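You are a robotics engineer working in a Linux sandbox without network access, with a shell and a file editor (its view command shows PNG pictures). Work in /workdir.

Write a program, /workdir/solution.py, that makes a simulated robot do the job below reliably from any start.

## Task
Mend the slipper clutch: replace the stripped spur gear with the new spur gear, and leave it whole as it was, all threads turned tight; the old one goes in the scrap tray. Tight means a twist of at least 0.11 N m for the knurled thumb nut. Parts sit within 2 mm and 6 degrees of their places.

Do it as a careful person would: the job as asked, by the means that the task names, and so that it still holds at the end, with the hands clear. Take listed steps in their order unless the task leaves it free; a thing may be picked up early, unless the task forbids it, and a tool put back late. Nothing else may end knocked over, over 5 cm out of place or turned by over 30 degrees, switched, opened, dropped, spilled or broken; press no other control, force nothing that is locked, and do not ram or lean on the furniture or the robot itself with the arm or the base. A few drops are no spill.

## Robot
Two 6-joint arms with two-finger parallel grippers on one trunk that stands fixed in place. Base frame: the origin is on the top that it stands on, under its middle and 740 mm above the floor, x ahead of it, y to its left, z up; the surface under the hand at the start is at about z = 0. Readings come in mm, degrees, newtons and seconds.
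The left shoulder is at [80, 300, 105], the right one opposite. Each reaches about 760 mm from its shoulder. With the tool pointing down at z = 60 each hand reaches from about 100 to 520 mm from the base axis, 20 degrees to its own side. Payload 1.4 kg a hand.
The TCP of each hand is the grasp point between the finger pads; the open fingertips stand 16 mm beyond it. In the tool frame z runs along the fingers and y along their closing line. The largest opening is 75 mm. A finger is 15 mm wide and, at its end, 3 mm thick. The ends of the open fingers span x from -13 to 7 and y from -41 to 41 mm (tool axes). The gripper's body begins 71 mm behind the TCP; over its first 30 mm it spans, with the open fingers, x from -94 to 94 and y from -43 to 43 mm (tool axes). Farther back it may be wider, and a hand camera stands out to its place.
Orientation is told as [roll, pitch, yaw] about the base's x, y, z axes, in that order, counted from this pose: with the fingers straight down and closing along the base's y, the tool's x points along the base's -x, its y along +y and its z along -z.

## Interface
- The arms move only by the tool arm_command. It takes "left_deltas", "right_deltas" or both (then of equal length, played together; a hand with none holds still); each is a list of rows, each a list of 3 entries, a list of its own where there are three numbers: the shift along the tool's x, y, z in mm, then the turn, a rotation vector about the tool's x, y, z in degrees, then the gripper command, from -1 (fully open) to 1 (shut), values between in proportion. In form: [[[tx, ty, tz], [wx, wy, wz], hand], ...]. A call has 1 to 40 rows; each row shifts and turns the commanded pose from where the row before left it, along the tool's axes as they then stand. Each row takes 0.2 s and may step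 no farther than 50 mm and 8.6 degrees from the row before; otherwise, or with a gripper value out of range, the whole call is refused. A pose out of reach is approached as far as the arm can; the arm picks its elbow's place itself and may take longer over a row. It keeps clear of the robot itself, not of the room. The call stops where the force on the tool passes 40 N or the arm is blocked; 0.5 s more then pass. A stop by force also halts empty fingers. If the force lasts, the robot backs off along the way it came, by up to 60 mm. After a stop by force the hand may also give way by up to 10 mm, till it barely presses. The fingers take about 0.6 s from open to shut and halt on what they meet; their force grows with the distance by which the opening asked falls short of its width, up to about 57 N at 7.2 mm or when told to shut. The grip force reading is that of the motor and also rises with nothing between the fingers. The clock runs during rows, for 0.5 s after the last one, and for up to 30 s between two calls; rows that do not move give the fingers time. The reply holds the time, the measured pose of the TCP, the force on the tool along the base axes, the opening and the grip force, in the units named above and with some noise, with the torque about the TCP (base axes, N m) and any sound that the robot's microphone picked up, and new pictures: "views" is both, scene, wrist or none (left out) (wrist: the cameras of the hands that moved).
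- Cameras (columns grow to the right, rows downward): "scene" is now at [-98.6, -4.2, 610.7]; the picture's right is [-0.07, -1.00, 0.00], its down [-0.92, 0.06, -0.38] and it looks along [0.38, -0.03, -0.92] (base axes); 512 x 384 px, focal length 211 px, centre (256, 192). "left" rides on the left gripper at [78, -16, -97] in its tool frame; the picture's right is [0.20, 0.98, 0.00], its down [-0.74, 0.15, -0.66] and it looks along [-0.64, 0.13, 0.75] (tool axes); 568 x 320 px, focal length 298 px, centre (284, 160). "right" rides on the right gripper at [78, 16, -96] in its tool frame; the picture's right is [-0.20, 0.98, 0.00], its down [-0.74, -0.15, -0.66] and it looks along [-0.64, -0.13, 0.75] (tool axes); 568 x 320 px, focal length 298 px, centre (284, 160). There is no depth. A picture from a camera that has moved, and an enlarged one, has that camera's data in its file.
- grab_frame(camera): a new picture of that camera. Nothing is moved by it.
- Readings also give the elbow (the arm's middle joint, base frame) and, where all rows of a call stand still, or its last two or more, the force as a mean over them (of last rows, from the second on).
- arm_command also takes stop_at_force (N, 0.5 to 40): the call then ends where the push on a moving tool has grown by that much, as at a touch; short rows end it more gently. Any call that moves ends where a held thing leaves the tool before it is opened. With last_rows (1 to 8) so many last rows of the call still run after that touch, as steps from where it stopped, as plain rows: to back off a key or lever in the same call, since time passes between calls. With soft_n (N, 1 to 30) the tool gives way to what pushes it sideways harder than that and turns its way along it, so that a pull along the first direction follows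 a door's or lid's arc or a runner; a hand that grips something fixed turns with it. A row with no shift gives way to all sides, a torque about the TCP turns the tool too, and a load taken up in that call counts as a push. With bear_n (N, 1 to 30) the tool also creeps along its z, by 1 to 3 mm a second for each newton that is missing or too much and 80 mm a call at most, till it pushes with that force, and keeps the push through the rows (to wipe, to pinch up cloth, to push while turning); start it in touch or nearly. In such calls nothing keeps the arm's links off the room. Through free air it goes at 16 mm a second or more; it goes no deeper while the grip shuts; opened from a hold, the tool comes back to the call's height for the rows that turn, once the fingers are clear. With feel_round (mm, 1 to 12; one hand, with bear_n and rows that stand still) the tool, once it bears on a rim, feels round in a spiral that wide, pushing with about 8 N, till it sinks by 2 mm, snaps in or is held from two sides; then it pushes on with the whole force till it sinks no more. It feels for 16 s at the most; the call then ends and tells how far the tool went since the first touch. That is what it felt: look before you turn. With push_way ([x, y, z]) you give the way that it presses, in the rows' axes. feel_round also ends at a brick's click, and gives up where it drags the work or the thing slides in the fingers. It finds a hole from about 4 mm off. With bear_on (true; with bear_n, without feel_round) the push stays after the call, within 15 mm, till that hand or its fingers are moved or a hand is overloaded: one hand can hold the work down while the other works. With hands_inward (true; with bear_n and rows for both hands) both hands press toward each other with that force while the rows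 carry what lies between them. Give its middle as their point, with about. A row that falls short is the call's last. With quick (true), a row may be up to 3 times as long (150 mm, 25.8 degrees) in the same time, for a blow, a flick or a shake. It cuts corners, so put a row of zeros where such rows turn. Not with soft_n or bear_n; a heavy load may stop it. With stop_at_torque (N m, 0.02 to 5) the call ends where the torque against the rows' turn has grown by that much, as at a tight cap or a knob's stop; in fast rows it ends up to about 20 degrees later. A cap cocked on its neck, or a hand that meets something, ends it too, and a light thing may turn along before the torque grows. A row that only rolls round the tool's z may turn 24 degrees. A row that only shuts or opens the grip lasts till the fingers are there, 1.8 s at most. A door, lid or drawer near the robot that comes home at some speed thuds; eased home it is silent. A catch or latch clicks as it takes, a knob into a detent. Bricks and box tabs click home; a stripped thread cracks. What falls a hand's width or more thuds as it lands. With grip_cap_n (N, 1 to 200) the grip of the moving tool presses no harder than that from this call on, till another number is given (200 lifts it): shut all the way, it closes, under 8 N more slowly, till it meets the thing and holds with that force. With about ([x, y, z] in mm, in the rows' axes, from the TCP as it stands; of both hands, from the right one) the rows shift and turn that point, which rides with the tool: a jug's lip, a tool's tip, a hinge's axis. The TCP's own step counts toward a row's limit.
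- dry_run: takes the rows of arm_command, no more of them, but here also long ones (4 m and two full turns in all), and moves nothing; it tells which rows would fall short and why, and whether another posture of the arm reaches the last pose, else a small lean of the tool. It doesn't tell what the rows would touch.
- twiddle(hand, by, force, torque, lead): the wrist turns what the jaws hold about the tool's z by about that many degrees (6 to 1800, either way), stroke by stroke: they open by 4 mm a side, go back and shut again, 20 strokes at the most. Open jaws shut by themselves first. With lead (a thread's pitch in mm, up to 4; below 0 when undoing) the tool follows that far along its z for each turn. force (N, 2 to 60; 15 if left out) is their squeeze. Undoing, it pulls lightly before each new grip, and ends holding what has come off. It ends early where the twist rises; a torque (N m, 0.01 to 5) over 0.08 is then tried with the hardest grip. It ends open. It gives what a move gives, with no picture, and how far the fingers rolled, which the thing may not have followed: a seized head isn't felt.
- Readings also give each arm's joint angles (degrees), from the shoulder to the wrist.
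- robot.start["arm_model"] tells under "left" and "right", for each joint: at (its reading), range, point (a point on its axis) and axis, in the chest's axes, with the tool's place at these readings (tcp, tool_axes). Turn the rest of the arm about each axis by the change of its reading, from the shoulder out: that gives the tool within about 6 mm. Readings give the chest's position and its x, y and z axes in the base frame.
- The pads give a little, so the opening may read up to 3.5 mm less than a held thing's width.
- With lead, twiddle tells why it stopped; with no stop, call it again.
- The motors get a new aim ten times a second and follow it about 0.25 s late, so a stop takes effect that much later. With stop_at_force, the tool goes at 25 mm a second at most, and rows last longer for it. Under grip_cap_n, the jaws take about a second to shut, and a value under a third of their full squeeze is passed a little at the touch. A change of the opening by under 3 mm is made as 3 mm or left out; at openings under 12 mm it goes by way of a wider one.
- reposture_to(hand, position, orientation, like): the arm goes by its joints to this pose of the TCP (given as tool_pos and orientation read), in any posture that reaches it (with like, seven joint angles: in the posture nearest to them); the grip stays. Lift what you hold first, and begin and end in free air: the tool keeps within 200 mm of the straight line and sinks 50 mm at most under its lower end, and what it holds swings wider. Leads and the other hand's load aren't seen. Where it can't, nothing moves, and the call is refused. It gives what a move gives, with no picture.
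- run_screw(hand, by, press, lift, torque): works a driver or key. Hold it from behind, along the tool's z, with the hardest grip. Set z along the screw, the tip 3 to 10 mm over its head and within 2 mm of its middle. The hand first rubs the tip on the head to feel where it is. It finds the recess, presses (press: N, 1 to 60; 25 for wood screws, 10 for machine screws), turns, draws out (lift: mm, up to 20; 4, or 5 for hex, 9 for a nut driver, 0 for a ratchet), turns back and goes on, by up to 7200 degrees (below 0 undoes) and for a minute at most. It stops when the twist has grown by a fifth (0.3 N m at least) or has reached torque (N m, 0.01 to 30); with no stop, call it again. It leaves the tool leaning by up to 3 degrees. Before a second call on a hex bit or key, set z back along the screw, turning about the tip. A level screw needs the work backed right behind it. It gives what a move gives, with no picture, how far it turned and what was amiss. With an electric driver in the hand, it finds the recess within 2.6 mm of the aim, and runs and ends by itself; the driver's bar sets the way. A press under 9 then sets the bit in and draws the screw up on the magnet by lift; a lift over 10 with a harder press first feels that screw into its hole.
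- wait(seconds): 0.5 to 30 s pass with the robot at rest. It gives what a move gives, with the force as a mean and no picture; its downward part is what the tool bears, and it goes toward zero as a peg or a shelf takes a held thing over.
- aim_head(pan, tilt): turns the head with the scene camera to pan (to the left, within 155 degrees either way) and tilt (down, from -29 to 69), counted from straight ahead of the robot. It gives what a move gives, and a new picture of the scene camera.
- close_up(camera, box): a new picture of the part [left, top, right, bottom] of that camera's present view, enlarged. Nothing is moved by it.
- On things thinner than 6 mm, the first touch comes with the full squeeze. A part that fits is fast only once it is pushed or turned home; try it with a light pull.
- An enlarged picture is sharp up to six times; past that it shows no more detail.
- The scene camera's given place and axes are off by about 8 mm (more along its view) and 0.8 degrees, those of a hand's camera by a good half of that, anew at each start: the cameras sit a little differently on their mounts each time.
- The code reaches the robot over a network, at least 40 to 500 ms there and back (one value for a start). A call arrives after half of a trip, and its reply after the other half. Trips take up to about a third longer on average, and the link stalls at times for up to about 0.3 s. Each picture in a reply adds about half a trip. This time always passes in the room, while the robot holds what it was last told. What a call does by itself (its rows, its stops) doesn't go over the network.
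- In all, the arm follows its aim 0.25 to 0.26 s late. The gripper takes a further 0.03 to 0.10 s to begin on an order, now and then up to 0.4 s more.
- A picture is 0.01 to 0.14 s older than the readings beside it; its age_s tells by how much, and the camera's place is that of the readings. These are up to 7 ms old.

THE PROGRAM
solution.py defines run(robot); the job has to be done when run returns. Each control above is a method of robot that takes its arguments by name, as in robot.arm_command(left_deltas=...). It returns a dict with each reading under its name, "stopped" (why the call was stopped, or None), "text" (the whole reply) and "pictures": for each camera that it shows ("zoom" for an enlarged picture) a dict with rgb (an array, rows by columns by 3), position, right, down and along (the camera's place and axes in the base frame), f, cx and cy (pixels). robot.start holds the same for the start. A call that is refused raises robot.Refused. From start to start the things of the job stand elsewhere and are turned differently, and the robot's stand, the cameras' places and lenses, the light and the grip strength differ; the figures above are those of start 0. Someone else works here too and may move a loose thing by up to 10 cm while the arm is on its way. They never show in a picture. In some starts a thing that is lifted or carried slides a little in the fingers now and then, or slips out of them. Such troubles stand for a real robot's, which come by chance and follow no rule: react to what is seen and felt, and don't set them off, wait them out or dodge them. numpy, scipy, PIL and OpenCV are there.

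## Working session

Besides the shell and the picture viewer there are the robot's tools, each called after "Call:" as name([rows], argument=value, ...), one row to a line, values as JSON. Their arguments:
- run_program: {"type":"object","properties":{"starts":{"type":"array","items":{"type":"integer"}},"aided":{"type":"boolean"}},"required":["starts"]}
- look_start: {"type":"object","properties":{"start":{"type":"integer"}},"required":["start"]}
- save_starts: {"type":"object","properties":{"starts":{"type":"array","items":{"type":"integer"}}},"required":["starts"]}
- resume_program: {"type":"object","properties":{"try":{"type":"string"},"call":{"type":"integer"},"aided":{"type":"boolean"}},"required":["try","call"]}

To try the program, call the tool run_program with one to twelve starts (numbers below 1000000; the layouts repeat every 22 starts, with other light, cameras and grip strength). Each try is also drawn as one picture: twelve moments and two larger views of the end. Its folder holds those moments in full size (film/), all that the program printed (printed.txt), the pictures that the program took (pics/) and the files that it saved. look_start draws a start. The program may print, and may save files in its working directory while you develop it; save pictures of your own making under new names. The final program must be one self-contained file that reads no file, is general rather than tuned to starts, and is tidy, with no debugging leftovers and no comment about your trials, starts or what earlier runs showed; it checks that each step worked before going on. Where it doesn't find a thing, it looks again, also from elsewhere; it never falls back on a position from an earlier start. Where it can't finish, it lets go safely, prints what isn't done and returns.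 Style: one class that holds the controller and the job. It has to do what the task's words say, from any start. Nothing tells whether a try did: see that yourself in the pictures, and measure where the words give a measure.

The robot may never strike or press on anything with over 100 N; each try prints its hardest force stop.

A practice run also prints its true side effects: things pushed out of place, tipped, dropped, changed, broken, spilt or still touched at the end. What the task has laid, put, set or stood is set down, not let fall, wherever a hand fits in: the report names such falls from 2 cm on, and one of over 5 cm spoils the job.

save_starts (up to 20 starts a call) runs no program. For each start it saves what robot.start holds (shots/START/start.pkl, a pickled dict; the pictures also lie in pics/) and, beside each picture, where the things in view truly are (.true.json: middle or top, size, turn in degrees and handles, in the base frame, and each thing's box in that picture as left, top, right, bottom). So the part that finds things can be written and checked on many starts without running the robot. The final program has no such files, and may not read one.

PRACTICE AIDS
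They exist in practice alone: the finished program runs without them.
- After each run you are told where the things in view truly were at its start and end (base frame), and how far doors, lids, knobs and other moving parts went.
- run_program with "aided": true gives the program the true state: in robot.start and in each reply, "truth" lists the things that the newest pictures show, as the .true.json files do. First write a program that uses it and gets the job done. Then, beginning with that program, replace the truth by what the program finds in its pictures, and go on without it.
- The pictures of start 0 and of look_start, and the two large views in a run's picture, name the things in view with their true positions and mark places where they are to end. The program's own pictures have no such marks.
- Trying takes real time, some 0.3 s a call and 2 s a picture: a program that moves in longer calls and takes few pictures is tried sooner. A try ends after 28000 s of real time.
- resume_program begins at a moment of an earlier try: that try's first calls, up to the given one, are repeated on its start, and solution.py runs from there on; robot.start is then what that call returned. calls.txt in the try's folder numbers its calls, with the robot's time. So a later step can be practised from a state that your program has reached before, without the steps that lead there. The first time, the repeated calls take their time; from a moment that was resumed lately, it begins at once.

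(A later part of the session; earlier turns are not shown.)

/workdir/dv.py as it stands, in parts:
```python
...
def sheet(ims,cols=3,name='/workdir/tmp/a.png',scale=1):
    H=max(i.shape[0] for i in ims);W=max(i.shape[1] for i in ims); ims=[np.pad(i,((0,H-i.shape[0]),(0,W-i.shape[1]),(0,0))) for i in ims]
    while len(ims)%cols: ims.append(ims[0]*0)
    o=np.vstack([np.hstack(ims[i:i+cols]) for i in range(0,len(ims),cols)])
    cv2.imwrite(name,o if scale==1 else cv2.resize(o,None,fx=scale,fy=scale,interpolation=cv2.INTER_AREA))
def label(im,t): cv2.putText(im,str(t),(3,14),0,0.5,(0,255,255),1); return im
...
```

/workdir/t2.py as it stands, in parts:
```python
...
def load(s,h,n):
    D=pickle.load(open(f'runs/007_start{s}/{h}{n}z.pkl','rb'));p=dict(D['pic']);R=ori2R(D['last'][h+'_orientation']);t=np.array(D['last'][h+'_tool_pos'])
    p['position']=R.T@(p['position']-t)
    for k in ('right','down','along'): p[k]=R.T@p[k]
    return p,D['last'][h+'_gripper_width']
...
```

```bash
cd /workdir; cat src/a_geo.py src/b_arm.py src/c_vis.py
```

```text
"""Mend the slipper clutch: swap its stripped spur gear for the new one and rebuild it.

All lengths are in mm and all angles in degrees. Poses are 4 x 4 matrices. Things are found by
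fitting the outlines of their known shapes to the pictures, and the errors of the arms and of the
camera mounts are learnt from the same pictures while the job goes on.
"""
import cv2
import numpy as np
from numpy.lib.stride_tricks import sliding_window_view
from scipy.optimize import least_squares
from scipy.spatial.transform import Rotation

# ---------------------------------------------------------------------------------------------
# Poses
# ---------------------------------------------------------------------------------------------

POINTING_DOWN = np.diag([-1.0, 1.0, -1.0, 1.0])


def pose(position=(0, 0, 0), turn=(0, 0, 0)):
    """The pose with this position and rotation vector."""
    matrix = np.eye(4)
    matrix[:3, :3] = cv2.Rodrigues(np.radians(np.asarray(turn, float)))[0]
    matrix[:3, 3] = position
    return matrix


def inverse(matrix):
    result = np.eye(4)
    result[:3, :3] = matrix[:3, :3].T
    result[:3, 3] = -matrix[:3, :3].T @ matrix[:3, 3]
    return result


def carry(matrix, points):
    """Points of a pose's own frame, told in the frame that the pose is given in."""
    return np.asarray(points, float) @ matrix[:3, :3].T + matrix[:3, 3]


def turn_of(matrix):
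    return Rotation.from_matrix(matrix[:3, :3]).as_rotvec(degrees=True)


def upright(position, yaw=0.0):
    return pose(position, (0, 0, yaw))


def yaw_of(matrix):
    """Heading of an upright thing, or of a tool that points down."""
    return np.degrees(np.arctan2(-matrix[0, 1], matrix[1, 1]))


def tilt_of(matrix):
    return np.degrees(np.arccos(np.clip(matrix[2, 2], -1, 1)))


def tool_pose(position, yaw, lean=0.0):
    """The tool pointing down; with a lean, the fingers point away from the hand's camera."""
    return upright(position, yaw) @ POINTING_DOWN @ pose(turn=(0, -lean, 0))


def wrap(angle):
    return (angle + 180.0) % 360.0 - 180.0


def bearing(vector):
    return np.degrees(np.arctan2(vector[1], vector[0]))


def norm(vector):
    return float(np.linalg.norm(vector))


def ring(radius, centre=(0, 0), count=48):
    angles = np.linspace(0, 2 * np.pi, count, endpoint=False)
    return np.c_[np.cos(angles), np.sin(angles)] * radius + centre


def rounded(centres, radius):
    """Outline of a convex shape whose corners are arcs round these centres."""
    return hull_of(np.vstack([ring(radius, centre, 36) for centre in centres]))


def oblong(half_x, half_y, radius):
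    corners = [(i * (half_x - radius), j * (half_y - radius)) for i in (-1, 1) for j in (-1, 1)]
    return rounded(corners, radius)


def hull_order(points):
    return cv2.convexHull(points.astype(np.float32), returnPoints=False)[:, 0]


def hull_of(points):
    return points[hull_order(points)]


def prism(outline, bottom, top):
    return np.vstack([np.c_[outline, np.full(len(outline), z)] for z in (bottom, top)])


def outside_by(polygon, points):
    """How far points lie outside a convex polygon that is in the order of hull_of."""
    sides = np.roll(polygon, -1, 0) - polygon
    normals = np.c_[sides[:, 1], -sides[:, 0]] / (np.hypot(*sides.T)[:, None] + 1e-9)
    return (points @ normals.T - (polygon * normals).sum(1)).max(-1)


# ---------------------------------------------------------------------------------------------
# Arm kinematics
# ---------------------------------------------------------------------------------------------

MOVING_JOINTS = [0, 1, 3, 4, 5, 6]


def read_chain(model, chest):
    """The arm's six moving joints, in the base frame."""
    axes = np.array(model["axis"])[MOVING_JOINTS] @ chest[:3, :3].T
    tool = pose(model["tcp"])
    tool[:3, :3] = Rotation.from_matrix(np.array(model["tool_axes"]).T).as_matrix()
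    return {"at": np.array(model["at"])[MOVING_JOINTS],
            "range": np.array(model["range"])[MOVING_JOINTS],
            "axes": axes / np.linalg.norm(axes, axis=1, keepdims=True),
            "points": carry(chest, np.array(model["point"])[MOVING_JOINTS]),
            "tool": chest @ tool}


def forward(chain, joints):
    """The tool's pose, and each joint's axis and a point on it, at these joint angles."""
    moved, axes, points = np.eye(4), [], []
    for axis, point, change in zip(chain["axes"], chain["points"], joints - chain["at"]):
        axes.append(moved[:3, :3] @ axis)
        points.append(carry(moved, point))
        step = pose(turn=axis * change)
        step[:3, 3] = point - step[:3, :3] @ point
        moved = moved @ step
    return moved @ chain["tool"], np.array(axes), np.array(points)


def backward(chain, target, joints):
    """Joint angles for a tool pose, sought from the given ones; None where there are none."""
    for _ in range(40):
        tool, axes, points = forward(chain, joints)
        error = np.r_[target[:3, 3] - tool[:3, 3], 3.5 * turn_of(target @ inverse(tool))]
        if norm(error) < 0.02:
            return joints
        slopes = np.vstack([np.radians(np.cross(axes, tool[:3, 3] - points)).T, 3.5 * axes.T])
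        step = np.linalg.solve(slopes.T @ slopes + 1e-3 * np.eye(6), slopes.T @ error)
        joints = joints + step * min(1.0, 20 / np.abs(step).max())
    return None



# ---------------------------------------------------------------------------------------------
# Fitting shapes to pictures
# ---------------------------------------------------------------------------------------------

def make_view(picture, camera=None):
    """A picture with its camera's pose and its lens."""
    if camera is None:
        camera = np.eye(4)
        camera[:3] = np.c_[picture["right"], picture["down"], picture["along"], picture["position"]]
        camera[:3, :3] = Rotation.from_matrix(camera[:3, :3]).as_matrix()
    rgb = cv2.GaussianBlur(picture["rgb"].astype(np.float32), (0, 0), 0.7) + 6.0
    return {"camera": camera, "f": picture["f"], "rgb": rgb, "hidden": [],
            "centre": np.array([picture["cx"], picture["cy"]]) - 0.5}


def channel_of(rgb, name):
    """A measure of colour that hardly depends on the strength of the light."""
    red, green, blue = rgb[..., 0], rgb[..., 1], rgb[..., 2]
    if name == "blue":
        return (blue - red) / (blue + red)
    if name == "red":
        return (red - green) / (red + green)
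    return np.log(red + green + blue) / 2


def project(view, points):
    local = carry(inverse(view["camera"]), points)
    return view["centre"] + view["f"] * local[..., :2] / np.maximum(local[..., 2:], 1.0)


def sight(view, pixels, height):
    """Where the rays through these pixels meet the level plane at this height."""
    flat = (np.asarray(pixels, float) - view["centre"]) / view["f"]
    rays = np.concatenate([flat, np.ones_like(flat[..., :1])], -1) @ view["camera"][:3, :3].T
    origin = view["camera"][:3, 3]
    return origin + rays * (height - origin[2]) / np.minimum(rays[..., 2:], -1e-3)


def sample(image, pixels):
    flat = pixels.reshape(len(pixels), -1, 2).astype(np.float32)
    values = cv2.remap(image, flat, None, cv2.INTER_LINEAR, borderMode=cv2.BORDER_REPLICATE)
    return values.reshape(pixels.shape[:-1] + image.shape[2:])


def solid(points, channel=None, step=0.0, hides=True, weight=1.0):
    """A convex body. Across its outline, the named map is higher inside by about the step."""
    return {"points": points, "channel": channel, "step": step, "hides": hides, "weight": weight}


def outline_marks(view, shape, place, spacing):
    """Marks along the visible outlines of a shape, whose solids are listed from back to front."""
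    height, width = view["rgb"].shape[:2]
    in_front, marks = list(view["hidden"]), []
    for body in reversed(shape):
        pixels = project(view, carry(place, body["points"]))
        order = hull_order(pixels)
        polygon, corners = pixels[order], body["points"][order]
        if body["channel"]:
            sides = np.roll(polygon, -1, 0) - polygon
            lengths = np.hypot(*sides.T) + 1e-9
            ends = np.cumsum(lengths)
            along = np.arange(0.5, ends[-1], max(min(spacing, ends[-1] / 24), ends[-1] / 600))
            side = np.searchsorted(ends, along)
            share = (1 - (ends[side] - along) / lengths[side])[:, None]
            points = corners[side] * (1 - share) + np.roll(corners, -1, 0)[side] * share
            normals = np.c_[sides[side, 1], -sides[side, 0]] / lengths[side, None]
            at = project(view, carry(place, points))
            seen = (at > 4).all(1) & (at < (width - 5, height - 5)).all(1)
            for cover in in_front:
                seen &= outside_by(cover, at) > 4
            if seen.any():
                marks.append((body, points[seen], at[seen], normals[seen]))
        if body["hides"]:
            in_front.append(polygon)
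    return marks


def edges_of(view, body, at, normals, reach):
    """Offsets along the normals to the nearest edges that look like this body's, with their trust.

    An edge is chosen by the body's own channel and then placed by its whole change of colour.
    """
    blur, margin = 1.0 + reach / 12, 9
    steps = np.arange(-reach - margin, reach + margin + 1)
    tangents = normals[:, ::-1] * (1, -1)
    grid = (at[:, None, None] + normals[:, None, None] * steps[None, :, None, None]
            + tangents[:, None, None] * np.arange(-2, 3)[None, None, :, None])
    colours = sample(view["rgb"], grid).mean(2)
    taps = np.arange(1 - margin, margin)
    kernel = -taps * np.exp(-taps ** 2 / (2.0 * blur ** 2))
    kernel /= kernel[taps < 0].sum() * body["step"]
    strength = sliding_window_view(channel_of(colours, body["channel"]), len(taps), axis=1) @ kernel
    before, here, after = strength[:, :-2], strength[:, 1:-1], strength[:, 2:]
    merit = np.sqrt(np.clip(here, 0, 3)) * (1 - 0.4 * (steps[margin:-margin] / reach) ** 2)
    merit *= (here >= before) & (here > after)
    rows, best = np.arange(len(at)), merit.argmax(1)
    trust = body["weight"] * np.clip(2 * here[rows, best] - 0.6, 0, 1) * (merit[rows, best] > 0)
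    near = colours[rows[:, None], best[:, None] + margin + np.arange(-5, 6)]
    change = np.einsum("nkc,nc->nk", near, near[:, :3].mean(1) - near[:, -3:].mean(1))
    fall = change[:, 1:-3] - change[:, 3:-1]
    peak = fall[:, 1:-1].argmax(1) + 1
    left, top, right = (fall[rows, peak + k] for k in (-1, 0, 1))
    fine = np.clip((left - right) / (2 * np.minimum(left - 2 * top + right, -1e-6)), -0.5, 0.5)
    return best - reach + peak - 3 + fine, trust


def best_shift(view, marks, reach):
    """The shift in the picture that lays most of the marks on edges of the right kind."""
    stride = max(1, reach // 16)
    steps = np.arange(-reach, reach + 1, stride)
    shifts = np.stack(np.meshgrid(steps, steps), -1).reshape(-1, 2)
    gap = max(2.0, 1.5 * stride)
    soft = cv2.GaussianBlur(view["rgb"], (0, 0), gap / 2)
    score = np.zeros(len(shifts))
    for body, _, at, normals in marks:
        image = channel_of(soft, body["channel"])
        inner, outer = (sample(image, (at + side * gap * normals)[:, None] + shifts) for side in (-1, 1))
        score += body["weight"] * np.clip((inner - outer) / body["step"], -0.5, 1.0).sum(0)
    return shifts[np.argmax(score)].astype(float)


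def edge_offsets(view, marks, reach):
    found = [edges_of(view, body, at, normals, reach) for body, _, at, normals in marks]
    return np.concatenate([f[0] for f in found]), np.concatenate([f[1] for f in found])


def edge_slopes(view, marks, place):
    """How each mark moves along its normal as the shape shifts and turns in its own axes."""
    points = np.vstack([mark[1] for mark in marks])
    normals = np.vstack([mark[3] for mark in marks])
    seen_from = inverse(view["camera"]) @ place
    local = carry(seen_from, points)
    pull = np.c_[normals, -(normals * local[:, :2]).sum(1) / local[:, 2]] * view["f"] / local[:, 2:]
    pull = pull @ seen_from[:3, :3]
    return np.c_[pull, np.radians(np.cross(points, pull))]


def fit_shape(views, shape, guess, spread, search=0.0):
    """The pose of a shape that best fits the views, starting from a guess.

    spread tells how far the guess may be off (three shifts and three turns in the shape's axes),
    search how many mm off it may appear. Gives the pose, the share of the outline that was
    confirmed and the information matrix of the measurement.
    """
    place = guess.copy()
    prior = np.diag(1.0 / np.square(spread))
    scales = [view["f"] / norm(view["camera"][:3, 3] - carry(guess, shape[-1]["points"].mean(0)))
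              for view in views]
    share, information = 0.0, np.zeros((6, 6))
    stages = [None] * (search > 1.5) + [14] * (search > 10) * 2 + [8, 8, 5, 3, 3]
    for reach in stages:
        slopes, offsets, trust = [], [], []
        for view, scale in zip(views, scales):
            marks = outline_marks(view, shape, place, 6 if reach else 9)
            if not marks:
                continue
            slopes.append(edge_slopes(view, marks, place))
            if reach:
                found = edge_offsets(view, marks, reach)
            else:
                shift = best_shift(view, marks, int(search * scale) + 1)
                along = np.vstack([mark[3] for mark in marks]) @ shift
                found = along, np.ones(len(along))
            offsets.append(found[0])
            trust.append(found[1])
        if not slopes:
            return guess, 0.0, information
        slopes, offsets, trust = np.vstack(slopes), np.concatenate(offsets), np.concatenate(trust)
        so_far = inverse(guess) @ place
        so_far = np.r_[so_far[:3, 3], turn_of(so_far)]
        change = np.zeros(6)
        for _ in range(8):
            misses = offsets - slopes @ change
            weights = trust / (1 + (misses / (0.3 * reach)) ** 2) ** 2 if reach else trust
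            information = slopes.T @ (slopes * weights[:, None]) / EDGE_VARIANCE
            pull = slopes.T @ (weights * offsets) / EDGE_VARIANCE
            change = np.linalg.solve(information + prior, pull - prior @ so_far)
        place = place @ pose(change[:3], change[3:])
        share = float(np.mean((trust > 0.2) & (np.abs(misses) < 1.6)))
    return place, share, information


EDGE_VARIANCE = 1.5
```

```bash
cd /workdir; cat dv.py ba.py lib0.py mk.sh lay.py show.py kin.py; python3 lay.py; ls runs shots/1 shots/1/pics
```

```text
# dev helpers for viewing fits
import cv2,numpy as np,pickle
def draw(S,view,shape,place,gain=None):
    im=view['rgb'][:,:,::-1]; im=cv2.convertScaleAbs(im,alpha=gain or min(2.5,130/im.mean()))
    marks=S.outline_marks(view,shape,place,6)
    if marks:
        off,tr=S.edge_offsets(view,marks,3); at=np.vstack([m[2] for m in marks])
        for a,o,t in zip(at,off,tr): cv2.circle(im,tuple(np.round(a*16).astype(int)),14,(0,255,0) if t>0.2 and abs(o)<1.6 else (255,0,255),-1,cv2.LINE_AA,4)
    for b in shape:
        if not b['channel']: cv2.polylines(im,[np.round(S.hull_of(S.project(view,S.carry(place,b['points'])))*16).astype(np.int32)],True,(0,255,255),1,cv2.LINE_AA,4)
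    for h in view['hidden']: cv2.polylines(im,[np.round(h).astype(np.int32)],True,(0,128,255),1)
    return im
def sheet(ims,cols=3,name='/workdir/tmp/a.png',scale=1):
    H=max(i.shape[0] for i in ims);W=max(i.shape[1] for i in ims); ims=[np.pad(i,((0,H-i.shape[0]),(0,W-i.shape[1]),(0,0))) for i in ims]
    while len(ims)%cols: ims.append(ims[0]*0)
    o=np.vstack([np.hstack(ims[i:i+cols]) for i in range(0,len(ims),cols)])
    cv2.imwrite(name,o if scale==1 else cv2.resize(o,None,fx=scale,fy=scale,interpolation=cv2.INTER_AREA))
def label(im,t): cv2.putText(im,str(t),(3,14),0,0.5,(0,255,255),1); return im
def module(*parts):
    import types,glob
    m=types.ModuleType('S'); src=''.join(open(f).read() for f in (parts or sorted(glob.glob('/workdir/src/*.py'))))
    open('/workdir/tmp/_S.py','w').write(src); exec(compile(src,'/workdir/tmp/_S.py','exec'),m.__dict__); return m
import numpy as np
def bundle(S,groups,names,prior,iters=5,spread=(10,10,10,3,3,3),reach=5,verbose=True):
    """groups: [views, place, modelfn]; refines names (dict) jointly with the poses."""
    keys=list(names); m=np.array([names[k] for k in keys],float); m0=m.copy(); W=np.array([1/prior.get(k,2.0)**2 for k in keys])
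    for it in range(iters):
        H=np.diag(W); g=W*(m0-m); allr=[]; back=[]; cache={}
        for G in groups:
            vs,T,fn=G[:3]
            if fn not in cache:
                cache[fn]=(fn(dict(zip(keys,m))),[fn(dict(zip(keys,m+0.05*np.eye(len(m))[j]))) for j in range(len(m))])
            shape,alts=cache[fn]
            r=[];Jm=[];Jp=[]
            for v in vs:
                for mk in S.outline_marks(v,shape,T,6):
                    off,tr=S.edge_offsets(v,[mk],reach); i=[j for j,b in enumerate(shape) if b is mk[0]][0]; ok=tr>0.3
                    if not ok.any(): continue
                    P=mk[2][ok]; d=lambda pts:S.outside_by(S.hull_of(S.project(v,S.carry(T,pts))),P); d0=d(shape[i]['points'])
                    J=np.zeros((ok.sum(),len(m)))
                    for j,a in enumerate(alts):
                        if a[i]['points'].shape!=shape[i]['points'].shape or np.abs(a[i]['points']-shape[i]['points']).max()>1e-9: J[:,j]=(d0-d(a[i]['points']))/0.05
                    r.append(off[ok]);Jm.append(J);Jp.append(S.edge_slopes(v,[mk],T)[ok])
            if not r: back.append(None); continue
            r=np.concatenate(r);Jm=np.vstack(Jm);Jp=np.vstack(Jp); w=1/(1+(r/(2.5 if it<2 else 1.0))**2); allr.append(r)
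            sp=G[3] if len(G)>3 else spread
            A=np.linalg.inv(Jp.T@(Jp*w[:,None])+np.diag(1/np.square(sp))); B=Jp.T@(Jm*w[:,None]); bp=Jp.T@(w*r)
            H+=Jm.T@(Jm*w[:,None])-B.T@A@B; g+=Jm.T@(w*r)-B.T@A@bp; back.append((A,B,bp))
        dm=np.linalg.solve(H,g); m+=dm
        for G,b in zip(groups,back):
            if b: d=b[0]@(b[2]-b[1]@dm); G[1]=G[1]@S.pose(d[:3],d[3:])
        if verbose: print('median',np.median(np.abs(np.concatenate(allr))).round(3),end='; ')
    print(); return {k:round(float(v),2) for k,v in zip(keys,m)}
import numpy as np, cv2, pickle
from scipy.spatial.transform import Rotation as Rot
R0=np.diag([-1.,1,-1])
def ori2R(o): return Rot.from_euler('xyz',o,degrees=True).as_matrix()@R0
def R2ori(R): return Rot.from_matrix(R@R0).as_euler('xyz',degrees=True)
class Dev:
    def __init__(s,robot):
        s.r=robot; s.last=robot.start; s.g={'left':-1,'right':-1}; s.log=[]
    def pose(s,h): return np.array(s.last[h+'_tool_pos']),ori2R(s.last[h+'_orientation'])
    def show(s,h,tag=''):
        l=s.last
        print(tag,'t',l['clock'],l[h+'_tool_pos'],l[h+'_orientation'],'F',l[h+'_ft_force'],'T',l[h+'_ft_torque'],'w',l[h+'_gripper_width'],l[h+'_finger_force'],l[h+'_joint angles'],l['stopped'])
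    def rows(s,h,rows,**k):
        s.last=s.r.arm_command(**{h+'_deltas':rows},**k); return s.last
    def goto(s,h,p,R,g=None,step=30,rs=7,hold=0,**k):
        if g is not None: s.g[h]=g
        p0,Ra=s.pose(h); p=np.array(p,float)
        w=Rot.from_matrix(Ra.T@R).as_rotvec(degrees=True)
        n=int(max(1,np.ceil(np.linalg.norm(p-p0)/step),np.ceil(np.linalg.norm(w)/rs)))
        rows=[];Rc=Ra
        for i in range(n):
            rows.append([(Rc.T@(p-p0)/n).tolist(),(w/n).tolist(),s.g[h]]); Rc=Rc@Rot.from_rotvec(w/n,degrees=True).as_matrix()
        rows+=[[[0,0,0],[0,0,0],s.g[h]]]*hold
        return s.rows(h,rows,**k)
    def snap(s,name,cam,box=None):
        r=s.r.grab_frame(camera=cam) if box is None else s.r.close_up(camera=cam,box=box)
        p=list(r['pictures'].values())[0]
        cv2.imwrite(name+'.png',p['rgb'][:,:,::-1])
        pickle.dump(dict(pic=p,last={k:v for k,v in s.last.items() if k!='pictures'},truth=r.get('truth')),open(name+'.pkl','wb'))
        return r
def proj(p,X):
    d=np.array(X,float)-p['position']; z=d@p['along']
    return np.array([p['cx']+p['f']*(d@p['right'])/z,p['cy']+p['f']*(d@p['down'])/z])
def zoom_at(d,name,h,X,w=160):
    r=d.snap(name,h); p=r['pictures'][h]; u,v=proj(p,X); H,W=p['rgb'].shape[:2]; hh=w*H/W
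    u=np.clip(u,w/2,W-w/2); v=np.clip(v,hh/2,H-hh/2)
    return d.snap(name+'z',h,[int(u-w/2),int(v-hh/2),int(u+w/2),int(v+hh/2)])
def extra(r): return [l for l in r['text'].split('\n') if not l.startswith(('left','right_','chest','head','clock','right joints'))]
from scipy.optimize import least_squares
def toolview(d,r,h,off):
    p=dict(list(r['pictures'].values())[0]); t,R=d.pose(h)
    p['position']=R.T@(p['position']-t)-np.array(off)
    for k in ('right','down','along'): p[k]=R.T@p[k]
    return p
def projn(p,X):
    d=X-p['position']; z=d@p['along']
    return np.stack([p['cx']+p['f']*(d@p['right'])/z,p['cy']+p['f']*(d@p['down'])/z],-1)
def rednut(p,x0):
    g=cv2.GaussianBlur(p['rgb'].astype(np.float32),(0,0),1)
    m=((g[...,0]-g[...,1])/(g[...,0]+g[...,1]+10)>0.38).astype(np.uint8)
    m=cv2.morphologyEx(m,cv2.MORPH_OPEN,np.ones((3,3)))
    n,l,st,c=cv2.connectedComponentsWithStats(m); u=projn(p,np.array(x0,float))
    i=min([i for i in range(1,n) if st[i,4]>1500],key=lambda i:np.linalg.norm(c[i]-u))
    P=np.argwhere(l==i)[:,::-1]+0.5; a=np.linspace(0,2*np.pi,48,endpoint=False); N=np.stack([np.cos(a),np.sin(a)],1)
    sup=(P@N.T).max(0); a=np.linspace(0,2*np.pi,90); C=np.stack([10*np.cos(a),10*np.sin(a),0*a],1); C=np.vstack([C+[0,0,4.5],C-[0,0,4.5]])
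    r=least_squares(lambda x:(projn(p,C+x)@N.T).max(0)-sup,x0); return r.x,np.abs(r.fun).mean()
#!/bin/bash
cat lib0.py > solution.py; cat >> solution.py
import json,numpy as np
def truth(s):
    t=json.load(open(f'shots/{s}/pics/000_scene.true.json'))
    return {x['name']:x for x in t['things'] if 'centre' in x}
if __name__=='__main__':
  for s in range(22):
    T=truth(s); c=np.array(T['gear cover']['centre'][:2]); g=np.array(T['new spur gear']['centre'][:2]); b=np.array(T['peg block']['centre'][:2])
    tr=np.array(T['scrap tray']['centre'][:2]) if 'scrap tray' in T else np.array([7,-148])
    L=T['leaflet']; a=np.radians(L['yaw']); n=np.array([-np.sin(a),np.cos(a)])
    out=f'{s:2d} leaf {abs((c-np.array(L["centre"][:2]))@n)-96:.0f} '
    for h,B in (('R',np.array([60,-300])),('L',np.array([60,300]))):
        out+=h+' '+' '.join(f'{nm}{np.linalg.norm(p-B):4.0f}/{np.degrees(np.arctan2(*(p-B)[::-1])):4.0f}' for nm,p in (('c',c),('t',tr),('g',g),('p1',b),('p2',2*b-g)))+' | '
    print(out)
import sys,cv2,numpy as np
# show.py dir cols name... -> tmp/a.png
d=sys.argv[1]; cols=int(sys.argv[2]); ims=[]
for n in sys.argv[3:]:
    im=cv2.imread(f'{d}/{n}.png' if not n.endswith('.png') else f'{d}/{n}')
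    if im is None: print('missing',n); continue
    g=min(2.5,130/im.mean()); im=cv2.convertScaleAbs(im,alpha=g)
    c=np.zeros((384 if '384' in sys.argv[0] else im.shape[0],568,3),np.uint8); c[:im.shape[0],:im.shape[1]]=im[:,:568]
    cv2.putText(c,n[-18:],(3,14),0,0.5,(0,255,255),1); ims.append(c)
H=max(i.shape[0] for i in ims); ims=[np.pad(i,((0,H-i.shape[0]),(0,0),(0,0))) for i in ims]
while len(ims)%cols: ims.append(ims[0]*0)
cv2.imwrite('/workdir/tmp/a.png',np.vstack([np.hstack(ims[i:i+cols]) for i in range(0,len(ims),cols)]))
import numpy as np, pickle
from scipy.spatial.transform import Rotation as Rot
from lib0 import *
class Kin:
    def __init__(s,m,chest):
        idx=[0,1,3,4,5,6]
        s.at=np.array(m['at'])[idx]; s.ax=np.array(m['axis'])[idx]; s.ax/=np.linalg.norm(s.ax,axis=1)[:,None]
        s.pt=np.array(m['point'])[idx]+chest; s.rng=np.array(m['range'])[idx]
        s.tcp=np.array(m['tcp'])+chest; s.R=Rot.from_matrix(np.array(m['tool_axes']).T).as_matrix()
    def fk(s,q):
        R=np.eye(3);t=np.zeros(3);A=[];P=[]
        for a,p,d in zip(s.ax,s.pt,q-s.at):
            A.append(R@a);P.append(R@p+t)
            Rj=Rot.from_rotvec(a*d,degrees=True).as_matrix()
            t=t+R@(p-Rj@p);R=R@Rj
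        return R@s.tcp+t,R@s.R,np.array(A),np.array(P)
    def ik(s,p,R,q=None):
        q=s.at.copy() if q is None else q.copy()
        for i in range(60):
            pc,Rc,A,P=s.fk(q)
            e=np.r_[p-pc,200*Rot.from_matrix(R@Rc.T).as_rotvec()]
            if np.linalg.norm(e)<0.05: break
            J=np.vstack([np.cross(A,pc-P).T,200*A.T])
            dq=np.degrees(np.linalg.solve(J.T@J+20*np.eye(6),J.T@e))
            q+=dq*min(1,15/np.abs(dq).max())
        return q,np.linalg.norm(e)
if __name__=='__main__':
    d=pickle.load(open('shots/1/start.pkl','rb'))
    K={h:Kin(d['arm_model'][h],np.array([0,0,105.])) for h in ['left','right']}
    np.set_printoptions(precision=1,suppress=True,linewidth=150)
    k=K['right']
    print(k.fk(np.array([17.4, -14.5, 122.7, 53.7, 81.0, -25.9]))[0])
    for r in range(60,560,30):
        zs=[]
        for z in range(0,260,4):
            q,e=k.ik(np.array([60+r,-300,z]),ori2R([0,0,0]))
            if e<1 and (q>k.rng[:,0]).all() and (q<k.rng[:,1]).all(): zs.append(z)
        print(r,(min(zs),max(zs)) if zs else None, k.ik(np.array([60+r,-300,30]),ori2R([0,0,0]))[0])
    import json
    c=json.load(open('runs/003_start1/pics/006_zoom.json'))
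    def bp(c,u,v,z):
        d=np.array(c['along'])+np.array(c['right'])*(u-c['cx'])/c['f']+np.array(c['down'])*(v-c['cy'])/c['f']
        return np.array(c['position'])+d*(z-c['position'][2])/d[2]
    P=[bp(c,u-512,v-384,5) for u,v in [(585,655),(767,752),(912,545),(600,650),(762,738),(897,546)]]
    print(np.array(P)); print([np.linalg.norm(P[i]-P[i+1]) for i in (0,1,3,4)], (P[0]+P[2])/2)
 0 leaf 128 R c 322/  68 t 161/ 109 g 641/  57 p1 590/  58 p2 538/  59 | L c 326/ -68 t 451/ -97 g 352/ -10 p1 330/ -18 p2 314/ -27 | 
 1 leaf 159 R c 307/  32 t 407/  -2 g 194/  90 p1 166/  76 p2 152/  57 | L c 508/ -59 t 734/ -56 g 406/ -90 p1 441/ -85 p2 479/ -80 | 
 2 leaf 137 R c 276/  20 t 415/ -11 g 330/  68 p1 286/  63 p2 244/  56 | L c 570/ -63 t 794/ -59 g 317/ -67 p1 368/ -69 p2 420/ -71 | 
 3 leaf 121 R c 322/  24 t 444/  -6 g 332/  82 p1 312/  73 p2 299/  64 | L c 556/ -58 t 783/ -56 g 275/ -80 p1 314/ -74 p2 356/ -68 | 
 4 leaf 143 R c 300/  42 t 372/   4 g 473/  80 p1 424/  78 p2 375/  75 | L c 459/ -61 t 685/ -57 g 158/ -58 p1 207/ -64 p2 257/ -68 | 
 5 leaf 96 R c 322/  68 t 161/ 109 g 553/  79 p1 506/  82 p2 461/  85 | L c 326/ -68 t 451/ -97 g 119/ -28 p1 124/ -53 p2 147/ -73 | 
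 6 leaf 179 R c 258/  30 t 374/  -7 g 365/  80 p1 344/  72 p2 330/  64 | L c 522/ -65 t 745/ -60 g 248/ -75 p1 291/ -69 p2 337/ -65 | 
 7 leaf 127 R c 322/  24 t 444/  -6 g 346/  71 p1 305/  65 p2 268/  58 | L c 556/ -58 t 783/ -56 g 295/ -68 p1 347/ -68 p2 399/ -69 | 
 8 leaf 117 R c 322/  24 t 444/  -6 g 179/  82 p1 144/  69 p2 121/  49 | L c 556/ -58 t 783/ -56 g 424/ -87 p1 469/ -84 p2 515/ -81 | 
 9 leaf 187 R c 322/  24 t 444/  -6 g 234/  73 p1 190/  66 p2 151/  54 | L c 556/ -58 t 783/ -56 g 382/ -80 p1 434/ -80 p2 486/ -79 | 
10 leaf 102 R c 322/  24 t 444/  -6 g 146/  54 p1 130/  34 p2 134/  12 | L c 556/ -58 t 783/ -56 g 488/ -80 p1 538/ -78 p2 588/ -77 | 
11 leaf 166 R c 322/  68 t 161/ 109 g 566/  65 p1 539/  70 p2 517/  75 | L c 326/ -68 t 451/ -97 g 253/ -20 p1 208/ -27 p2 168/ -37 | 
12 leaf 178 R c 276/  20 t 415/ -11 g 174/  91 p1 149/  75 p2 139/  55 | L c 570/ -63 t 794/ -59 g 426/ -91 p1 458/ -85 p2 493/ -81 | 
13 leaf 179 R c 276/  20 t 415/ -11 g 364/  70 p1 321/  65 p2 282/  58 | L c 570/ -63 t 794/ -59 g 288/ -64 p1 339/ -66 p2 391/ -67 | 
14 leaf 140 R c 322/  24 t 444/  -6 g 357/  71 p1 343/  63 p2 338/  54 | L c 556/ -58 t 783/ -56 g 288/ -66 p1 335/ -62 p2 383/ -59 | 
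15 leaf 189 R c 322/  24 t 444/  -6 g 369/  72 p1 369/  64 p2 375/  56 | L c 556/ -58 t 783/ -56 g 276/ -65 p1 316/ -59 p2 359/ -54 | 
16 leaf 187 R c 322/  68 t 161/ 109 g 607/  54 p1 555/  54 p2 502/  53 | L c 326/ -68 t 451/ -97 g 369/ -17 p1 361/ -25 p2 360/ -33 | 
17 leaf 134 R c 322/  24 t 444/  -6 g 159/  75 p1 129/  59 p2 115/  35 | L c 556/ -58 t 783/ -56 g 448/ -85 p1 495/ -82 p2 542/ -80 | 
18 leaf 152 R c 322/  68 t 161/ 109 g 601/  65 p1 562/  68 p2 525/  72 | L c 326/ -68 t 451/ -97 g 264/ -12 p1 225/ -21 p2 193/ -32 | 
19 leaf 189 R c 258/  30 t 374/  -7 g 383/  79 p1 359/  71 p2 342/  63 | L c 522/ -65 t 745/ -60 g 237/ -71 p1 284/ -66 p2 333/ -62 | 
20 leaf 203 R c 322/  24 t 444/  -6 g 155/  56 p1 129/  37 p2 122/  13 | L c 556/ -58 t 783/ -56 g 480/ -80 p1 532/ -79 p2 584/ -78 | 
21 leaf 101 R c 322/  68 t 161/ 109 g 549/  80 p1 497/  80 p2 444/  80 | L c 326/ -68 t 451/ -97 g 111/ -32 p1 141/ -52 p2 182/ -64 | 
runs:
003_start1
004_start1
005_start1
006_start1
007_start1
007_start10
007_start12
007_start13
007_start14
007_start2
007_start3
007_start4
007_start6
007_start7
007_start8
007_start9
008_start1
009_start1
010_start1
010_start13
010_start16
010_start9

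shots/1:
pics
start.pkl

shots/1/pics:
000_left.json
000_left.png
000_left.true.json
000_right.json
000_right.png
000_right.true.json
000_scene.json
000_scene.png
000_scene.true.json
```

View /workdir/start0/pics/000_scene.png

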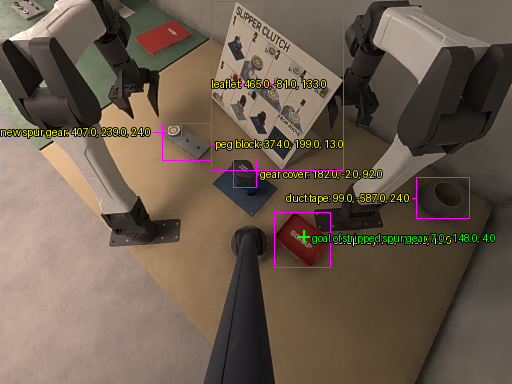

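```bash
cd /workdir; cat > t10.py <<'EOF'
import dv,pickle,cv2,numpy as np,sys
ims=[]
for s in map(int,sys.argv[1:]):
    d=pickle.load(open(f'shots/{s}/start.pkl','rb')); p=d['pictures']['scene']
    im=p['rgb'][:,:,::-1]; im=cv2.convertScaleAbs(im,alpha=min(2.5,115/im.mean())); ims.append(dv.label(im.copy(),f"{s} f{p['f']:.0f}"))
dv.sheet(ims,3)
EOF
python3 t10.py 1 2 3 4 5 8 10 11 17; cat shots/1/pics/000_scene.true.json | head -c 2500
```

```text
{"time_s": 0.0, "things": [{"name": "new spur gear", "centre": [60.0, -106.0, 24.0], "size": [43.0, 43.0, 8.0], "yaw": -39.0, "tilt": 0, "foot_top_z": [20.0, 28.0], "box": [272, 225, 292, 245]}, {"name": "gear cover", "centre": [320.0, -136.0, 92.0], "size": [68.0, 53.0, 58.0], "yaw": -45.0, "tilt": 0, "foot_top_z": [63.0, 121.0], "box": [257, 110, 279, 145]}, {"name": "scrap tray", "top": [467.0, -311.0, 4.0], "size": [124.0, 94.0], "yaw": -45.0}, {"name": "scrap tray", "centre": [467.0, -311.0, 13.0], "size": [130.0, 100.0, 25.0], "yaw": -45.0, "tilt": 0, "foot_top_z": [0.0, 25.0], "box": [288, 78, 335, 119]}, {"name": "leaflet", "centre": [509.0, 35.0, 133.0], "size": [420.0, 193.0, 265.0], "yaw": -48.0, "tilt": 0, "foot_top_z": [0.0, 265.0], "box": [81, 0, 264, 173]}, {"name": "peg block", "centre": [101.0, -139.0, 13.0], "size": [170.0, 64.0, 25.0], "yaw": -39.0, "tilt": 0, "foot_top_z": [0.0, 25.0], "box": [264, 186, 315, 255]}]}
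```

View /workdir/tmp/a.png

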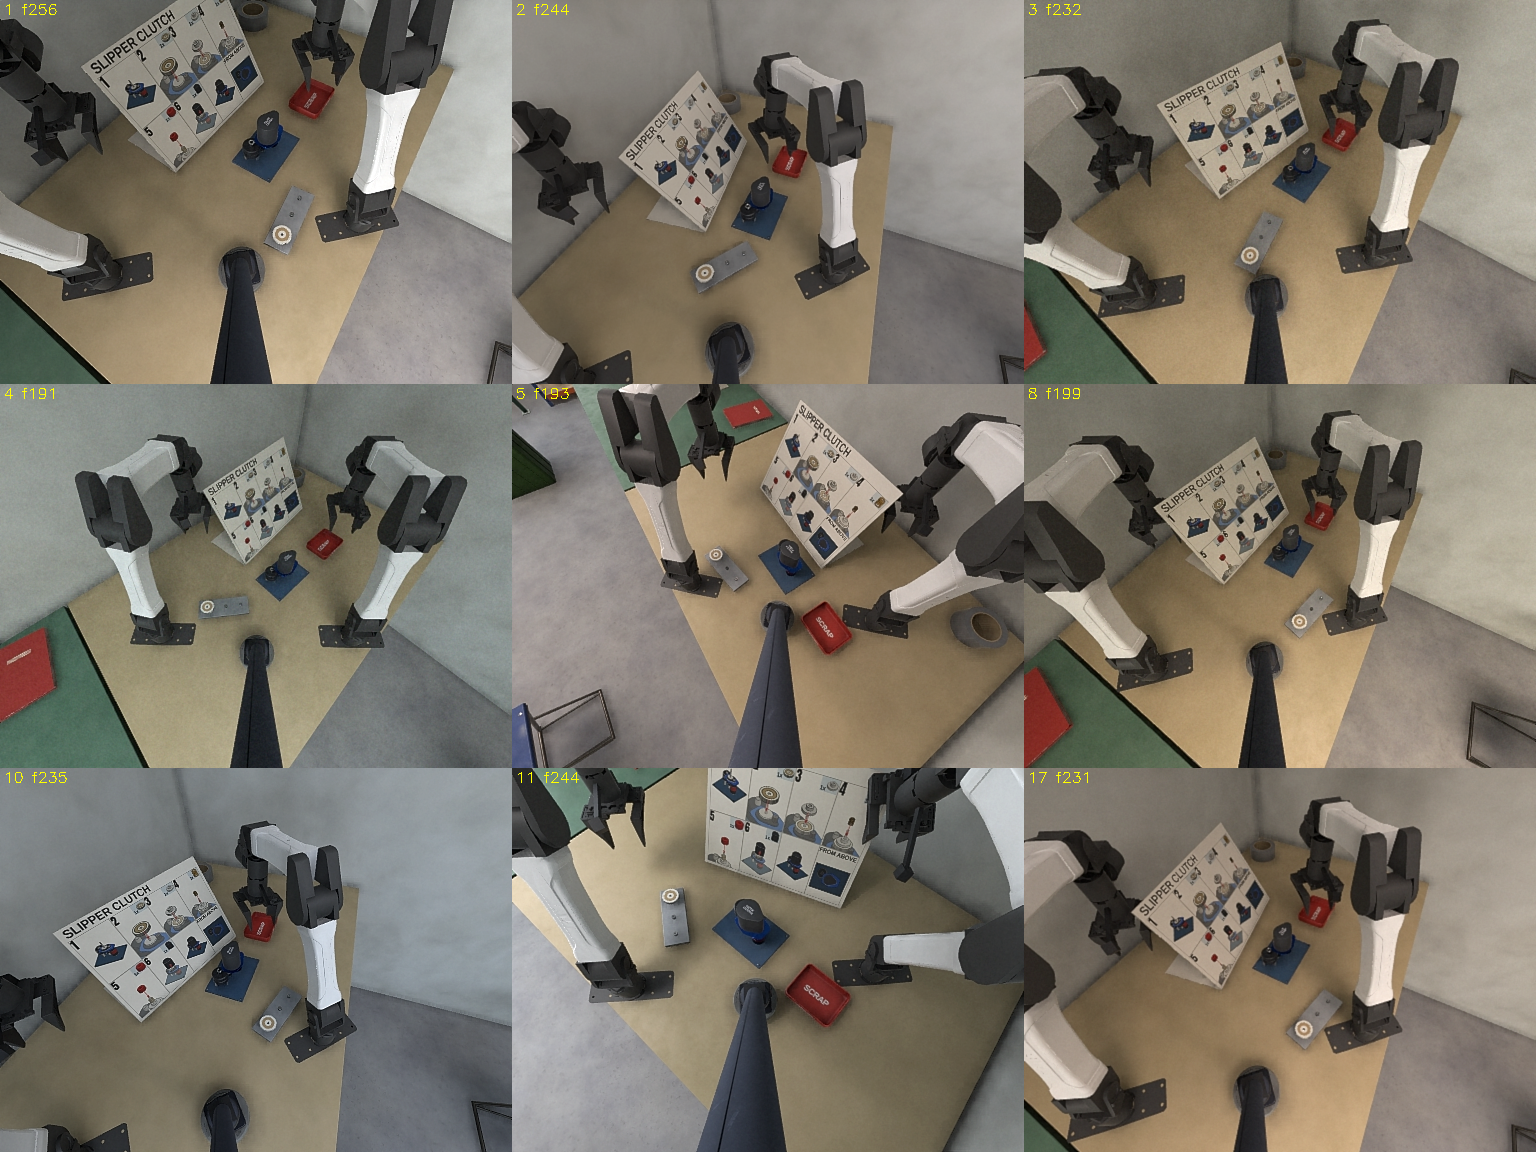

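```bash
cd /workdir; ls runs/006_start1 runs/009_start1 | head -120; cat solution.py | tail -22; cat t8.py t9.py
```

```text
runs/006_start1:
calls.txt
film
film.png
pics
printed.txt
s.pkl
s.png
solution.py
v0.pkl
v0.png
v0z.pkl
v0z.png
v1.pkl
v1.png
v1z.pkl
v1z.png
v2.pkl
v2.png
v2z.pkl
v2z.png
v3.pkl
v3.png
v3z.pkl
v3z.png
v4.pkl
v4.png
v4z.pkl
v4z.png
v5.pkl
v5.png
v5z.pkl
v5z.png
v6.pkl
v6.png
v6z.pkl
v6z.png

runs/009_start1:
calls.txt
film
film.png
n.pkl
n.png
n0.pkl
n0.png
n1.pkl
n1.png
n2.pkl
n2.png
pics
printed.txt
s.pkl
s.png
solution.py
    r=least_squares(lambda x:(projn(p,C+x)@N.T).max(0)-sup,x0); return r.x,np.abs(r.fun).mean()
def run(robot):
    d=Dev(robot)
    cov=[t for t in robot.start['truth'] if t['name']=='gear cover'][0]
    famA=cov['yaw']<-100; h='left' if famA else 'right'
    c=np.array(cov['centre'][:2]); c=c-7.5*np.array([np.cos(np.radians(cov['yaw'])),np.sin(np.radians(cov['yaw']))])
    B=np.array([60,300 if famA else -300]); b=np.degrees(np.arctan2(*(c-B)[::-1]))
    u=lambda a:np.array([np.cos(np.radians(a)),np.sin(np.radians(a))])
    if famA: d.goto(h,(250,300,150),ori2R([0,0,0])); d.goto(h,(*(B+190*u(-45)),160),ori2R([0,0,-45]))
    else: d.goto(h,(300,-290,160),ori2R([0,0,0]))
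    rng=np.random.default_rng(1); i=0
    def go(p,y,lean):
        nonlocal i
        for k in range(2): d.goto(h,p,ori2R([0,0,y])@Rot.from_euler('y',-lean,degrees=True).as_matrix())
        d.snap(f'c{i:02d}',h,[114,0,454,192]); i+=1
    for dy in (0,-35,-70,-35,0,35,70,35,0):
        for back,z,lean in ((25,152,0),(55,125,8) if dy%70==0 else (15,165,12)):
            y=b+dy; go((*(c-back*u(y)),z),y,lean)
    p=np.r_[c-25*u(b),150]
    for dd in ((8,0,0),(-8,0,0),(0,8,0),(0,-8,0),(0,0,6),(0,0,-6)):
        d.goto(h,p+dd,ori2R([0,0,b])); go(p,b,0)
    pickle.dump(robot.start['arm_model'],open('arm.pkl','wb'))
from t6 import *
res=pickle.load(open('tmp/cal2.pkl','rb'))
def torque(chain,q):
    tool,ax,pt=forward(chain,q)
    ms=[(1.4,(pt[1]+pt[2])/2,1),(1.0,(pt[2]+pt[3])/2,2),(0.45,pt[4],3),(0.45,pt[5],4),(0.7,carry(tool,(-35,0,-90)),5)]
    return np.array([sum(m*9.81e-3*np.cross(c-pt[j],(0,0,-1))@ax[j] for m,c,l in ms if l>=j) for j in range(6)])
for s in res:
    h='left' if s==16 else 'right'; ch=read_chain(pickle.load(open(f'runs/010_start{s}/arm.pkl','rb'))[h],pose((0,0,105)))
    c=truth(s)['gear cover']; C=upright((*c['centre'][:2],0),c['yaw'])@pose((-7.4,0,0))
    R=res[s]; mount=[inverse(x[4])@x[0] for x in R]; M=pose(np.mean([m[:3,3] for m in mount],0),Rotation.from_matrix([m[:3,:3] for m in mount]).mean().as_rotvec(degrees=True))
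    Q=[backward(ch,x[0]@inverse(M),x[5]) for x in R]; TQ=[torque(ch,q) for q in Q]
    def errs(x):
        E=[]
        for (cam,T,sh,info,rd_,q0),q,tq in zip(R,Q,TQ):
            camt=forward(ch,q+x[:6]+np.r_[0,x[16:20],0]*tq)[0]@M@pose(x[6:9],x[9:12])
            meas=inverse(cam)@T; meas[:3,3]*=1.03+x[15]/100
            pred=inverse(camt)@C@upright((x[12],x[13],0),x[14])
            D=pose((0,0,-90))@inverse(pred)@meas@pose((0,0,90)); E.append(np.r_[D[:3,3],turn_of(D)])
        return np.array(E)
    for sag in (0.001,1):
        r=least_squares(lambda x:np.r_[(errs(x)/[.3,.3,.3,.2,.2,.2]).ravel(),x/np.r_[[2]*6,[4]*3,[.5]*3,1,1,.3,2,[sag]*4]],np.zeros(20),loss='soft_l1')
        E=errs(r.x); print(s,'dq',r.x[:6],'mount',r.x[6:12],'C',r.x[12:15],'scale',r.x[15].round(2),'sag',r.x[16:],'\n   rms',E.std(0))
    if s in(9,): print(np.c_[E,Q])
print(TQ[0])
from t6 import *
from ba import bundle
import t2,functools
names=dict(f0=6.0,b0=-3.8,t0=2.0,z1=13.5,f1=7,t1=3,b1=-5.7,zb=0,bb=-17,z2=-12,f2=8.3,t2=6.5,b2=-25,z3=-55,f3=11,t3=25,b3=-55,i2=0.0,i3=0.5)
@functools.cache
def fn(w):
    def model(m):
        out=[]
        for lo in (1,0):
          for s in (-1,1):
            L0=[(m['f0'],0,15.7),(m['f0'],m['t0'],15.7),(m['b0'],0,15.7),(m['b0'],m['t0'],15.7),(m['f1'],m['t1'],m['z1']),(m['f1'],0,m['z1']),(m['bb'],0,m['zb'])]
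            L2=[(m['f2'],m['t2'],m['z2']),(m['f2'],m['i2'],m['z2']),(m['b2'],m['i2'],m['z2'])]
            L3=[(m['f3'],m['t3'],m['z3']),(m['f3'],m['i3'],m['z3']),(m['b3'],m['i3'],m['z3'])]
            P=np.array(L0+L2 if lo else L2+L3,float); P[:,1]=s*(P[:,1]+w/2)
            out.append(solid(P,'light',-0.25))
        return out
    return model
def marks2(view,shape,place,spacing,old=S.outline_marks):
    # pieces of one finger hide each other's joint
    out=[]
    for i,b in enumerate(shape):
        others=[dict(o,channel=None) for j,o in enumerate(shape) if j!=i]
        out+=old(view,[b]+others,place,spacing)
    return out
S.outline_marks=marks2
G=[];ims=[]
for h in ('right','left'):
    for s in [1,2,3,4,6,7,8,9,10,12,13,14]:
        for n in (75,37):
            p,w=t2.load(s,h,n); v=make_view(p); vs=[v]
            if n==75:
                D=pickle.load(open(f'runs/007_start{s}/{h}75.pkl','rb'))['pic']; q=dict(p); q.update(rgb=D['rgb'],f=D['f'],cx=D['cx'],cy=D['cy']); vs.append(make_view(q))
            f=fn(75.0 if n==75 else 38.0)
            T,sh,_=fit_shape(vs[:1],f(names),np.eye(4),[4,4,4,.4,.4,.4],search=12)
            G.append([vs,T,f,(5,5,5,.1,.1,.1),(h,s,n)])
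r=bundle(S,G,names,dict(f0=0.01,z3=0.01,i2=.05,i3=0.3),iters=10,reach=6); print(r)
A=[]
for g in G:
    T,sh,_=fit_shape(g[0][:1],g[2](r),np.eye(4),[4,4,4,.4,.4,.4],search=12); g[1]=T; A.append(np.r_[T[:3,3],turn_of(T),sh])
A=np.array(A); print(np.c_[A[::2],A[1::2,:3]-A[::2,:3]]); print(A.mean(0))
sheet([draw(S,G[i][0][j],G[i][2](r),G[i][1]) for i,j in ((0,0),(0,1),(3,0),(24,0),(26,1),(27,0))])
```

```bash
cd /workdir; python3 show.py runs/006_start1 3 v0 v0z v1z v2 v2z v3z v4z v5z v6z; cat t6.py | head -40; cat runs/006_start1/calls.txt | tail -30
```

```text
from dv import *
import sys
S=module('src/a_geo.py','src/b_arm.py','src/c_vis.py'); globals().update({k:v for k,v in S.__dict__.items() if not k.startswith('__')})
from lib0 import ori2R
from lay import truth
np.set_printoptions(precision=2,suppress=True,linewidth=150)
names=dict(bx=86,by=62.5,bz=4,m0=-21,m0y=12.3,m1=7.5,m1y=21,m2=41,m2y=10.7,mr=12.6,mz0=59.5,cr=26.5,cr2=12,cx=29.5,cz=120.3,cz0=63,tx=-43,ty=22.3,tr=7,tz=72)
def model(m):
    m=dict(zip(names,m))
    return [solid(prism(oblong(m['bx'],m['by'],2),0,m['bz']),'blue',0.3),
      solid(prism(ring(25,(-43,22)),8,59)),
      solid(prism(ring(15,(29,0)),4,60)),
      solid(prism(rounded([(m[k],s*m[k+'y']) for k in ('m0','m1','m2') for s in(-1,1)],m['mr']),m['mz0'],63),'blue',0.25),
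      solid(prism(ring(m['tr'],(m['tx'],m['ty'])),m['tz'],m['tz']),'light',0.2),
      solid(prism(hull_of(np.vstack([ring(m['cr']),ring(m['cr2'],(m['cx'],0))])),m['cz0'],m['cz']),'grey',0.15)]
def chan(rgb,name,old=channel_of):
    return -np.abs(old(rgb,'blue')-0.0) if name=='grey' else old(rgb,name)
S.channel_of=chan
m=np.array(list(names.values()),float)
def rd(last,h):
    T=np.eye(4);T[:3,:3]=ori2R(last[h+'_orientation']);T[:3,3]=last[h+'_tool_pos'];return T
if __name__=='__main__':
  out={};ims=[]
  for s in (1,9,13,16):
    h='left' if s==16 else 'right'; c=truth(s)['gear cover']; C=upright((*c['centre'][:2],0),c['yaw'])@pose((-7.4,0,0)); out[s]=[]
    for i in range(24):
        D=pickle.load(open(f'runs/010_start{s}/c{i:02d}.pkl','rb')); v=make_view(D['pic']); k=v['f']/297.5
        F=([(185,115),(225,115),(250,330),(20,330)],[(365,85),(415,85),(600,250),(600,330),(395,330)])
        v['hidden']=[hull_of((np.array(P,float)-[284,160])*k*([-1,1] if h=='left' else 1)+v['centre']) for P in F]
        T,sh,info=fit_shape([v],model(m),C,[10,10,10,3,3,3],search=20)
        T,sh,info=fit_shape([v],model(m),T,[10,10,10,3,3,3])
        out[s].append((v,T,sh,info,rd(D['last'],h),np.array(D['last'][h+'_joint angles'])[MOVING_JOINTS]))
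        if i%8==1: ims.append(label(draw(S,v,model(m),T),f'{s} {i} {sh:.2f}'))
    print(s,np.array([o[2] for o in out[s]]))
  pickle.dump(out,open('tmp/cal.pkl','wb')); sheet(ims)
41 40.6 s arm_command
42 41.4 s arm_command
43 41.5 s grab_frame
44 41.6 s close_up
45 42.5 s arm_command
46 43.2 s arm_command
47 43.3 s grab_frame
48 43.5 s close_up
49 44.3 s arm_command
50 45.1 s arm_command
51 45.2 s grab_frame
52 45.3 s close_up
53 46.9 s arm_command
54 47.6 s arm_command
55 47.7 s grab_frame
56 47.9 s close_up
57 50.1 s arm_command
58 50.9 s arm_command
59 51.0 s grab_frame
60 51.1 s close_up
61 53.2 s arm_command
62 53.9 s arm_command
63 54.0 s grab_frame
64 54.2 s close_up
65 56.0 s arm_command
66 56.8 s arm_command
67 56.9 s grab_frame
68 57.0 s close_up
69 58.7 s arm_command
70 58.8 s close_up
```

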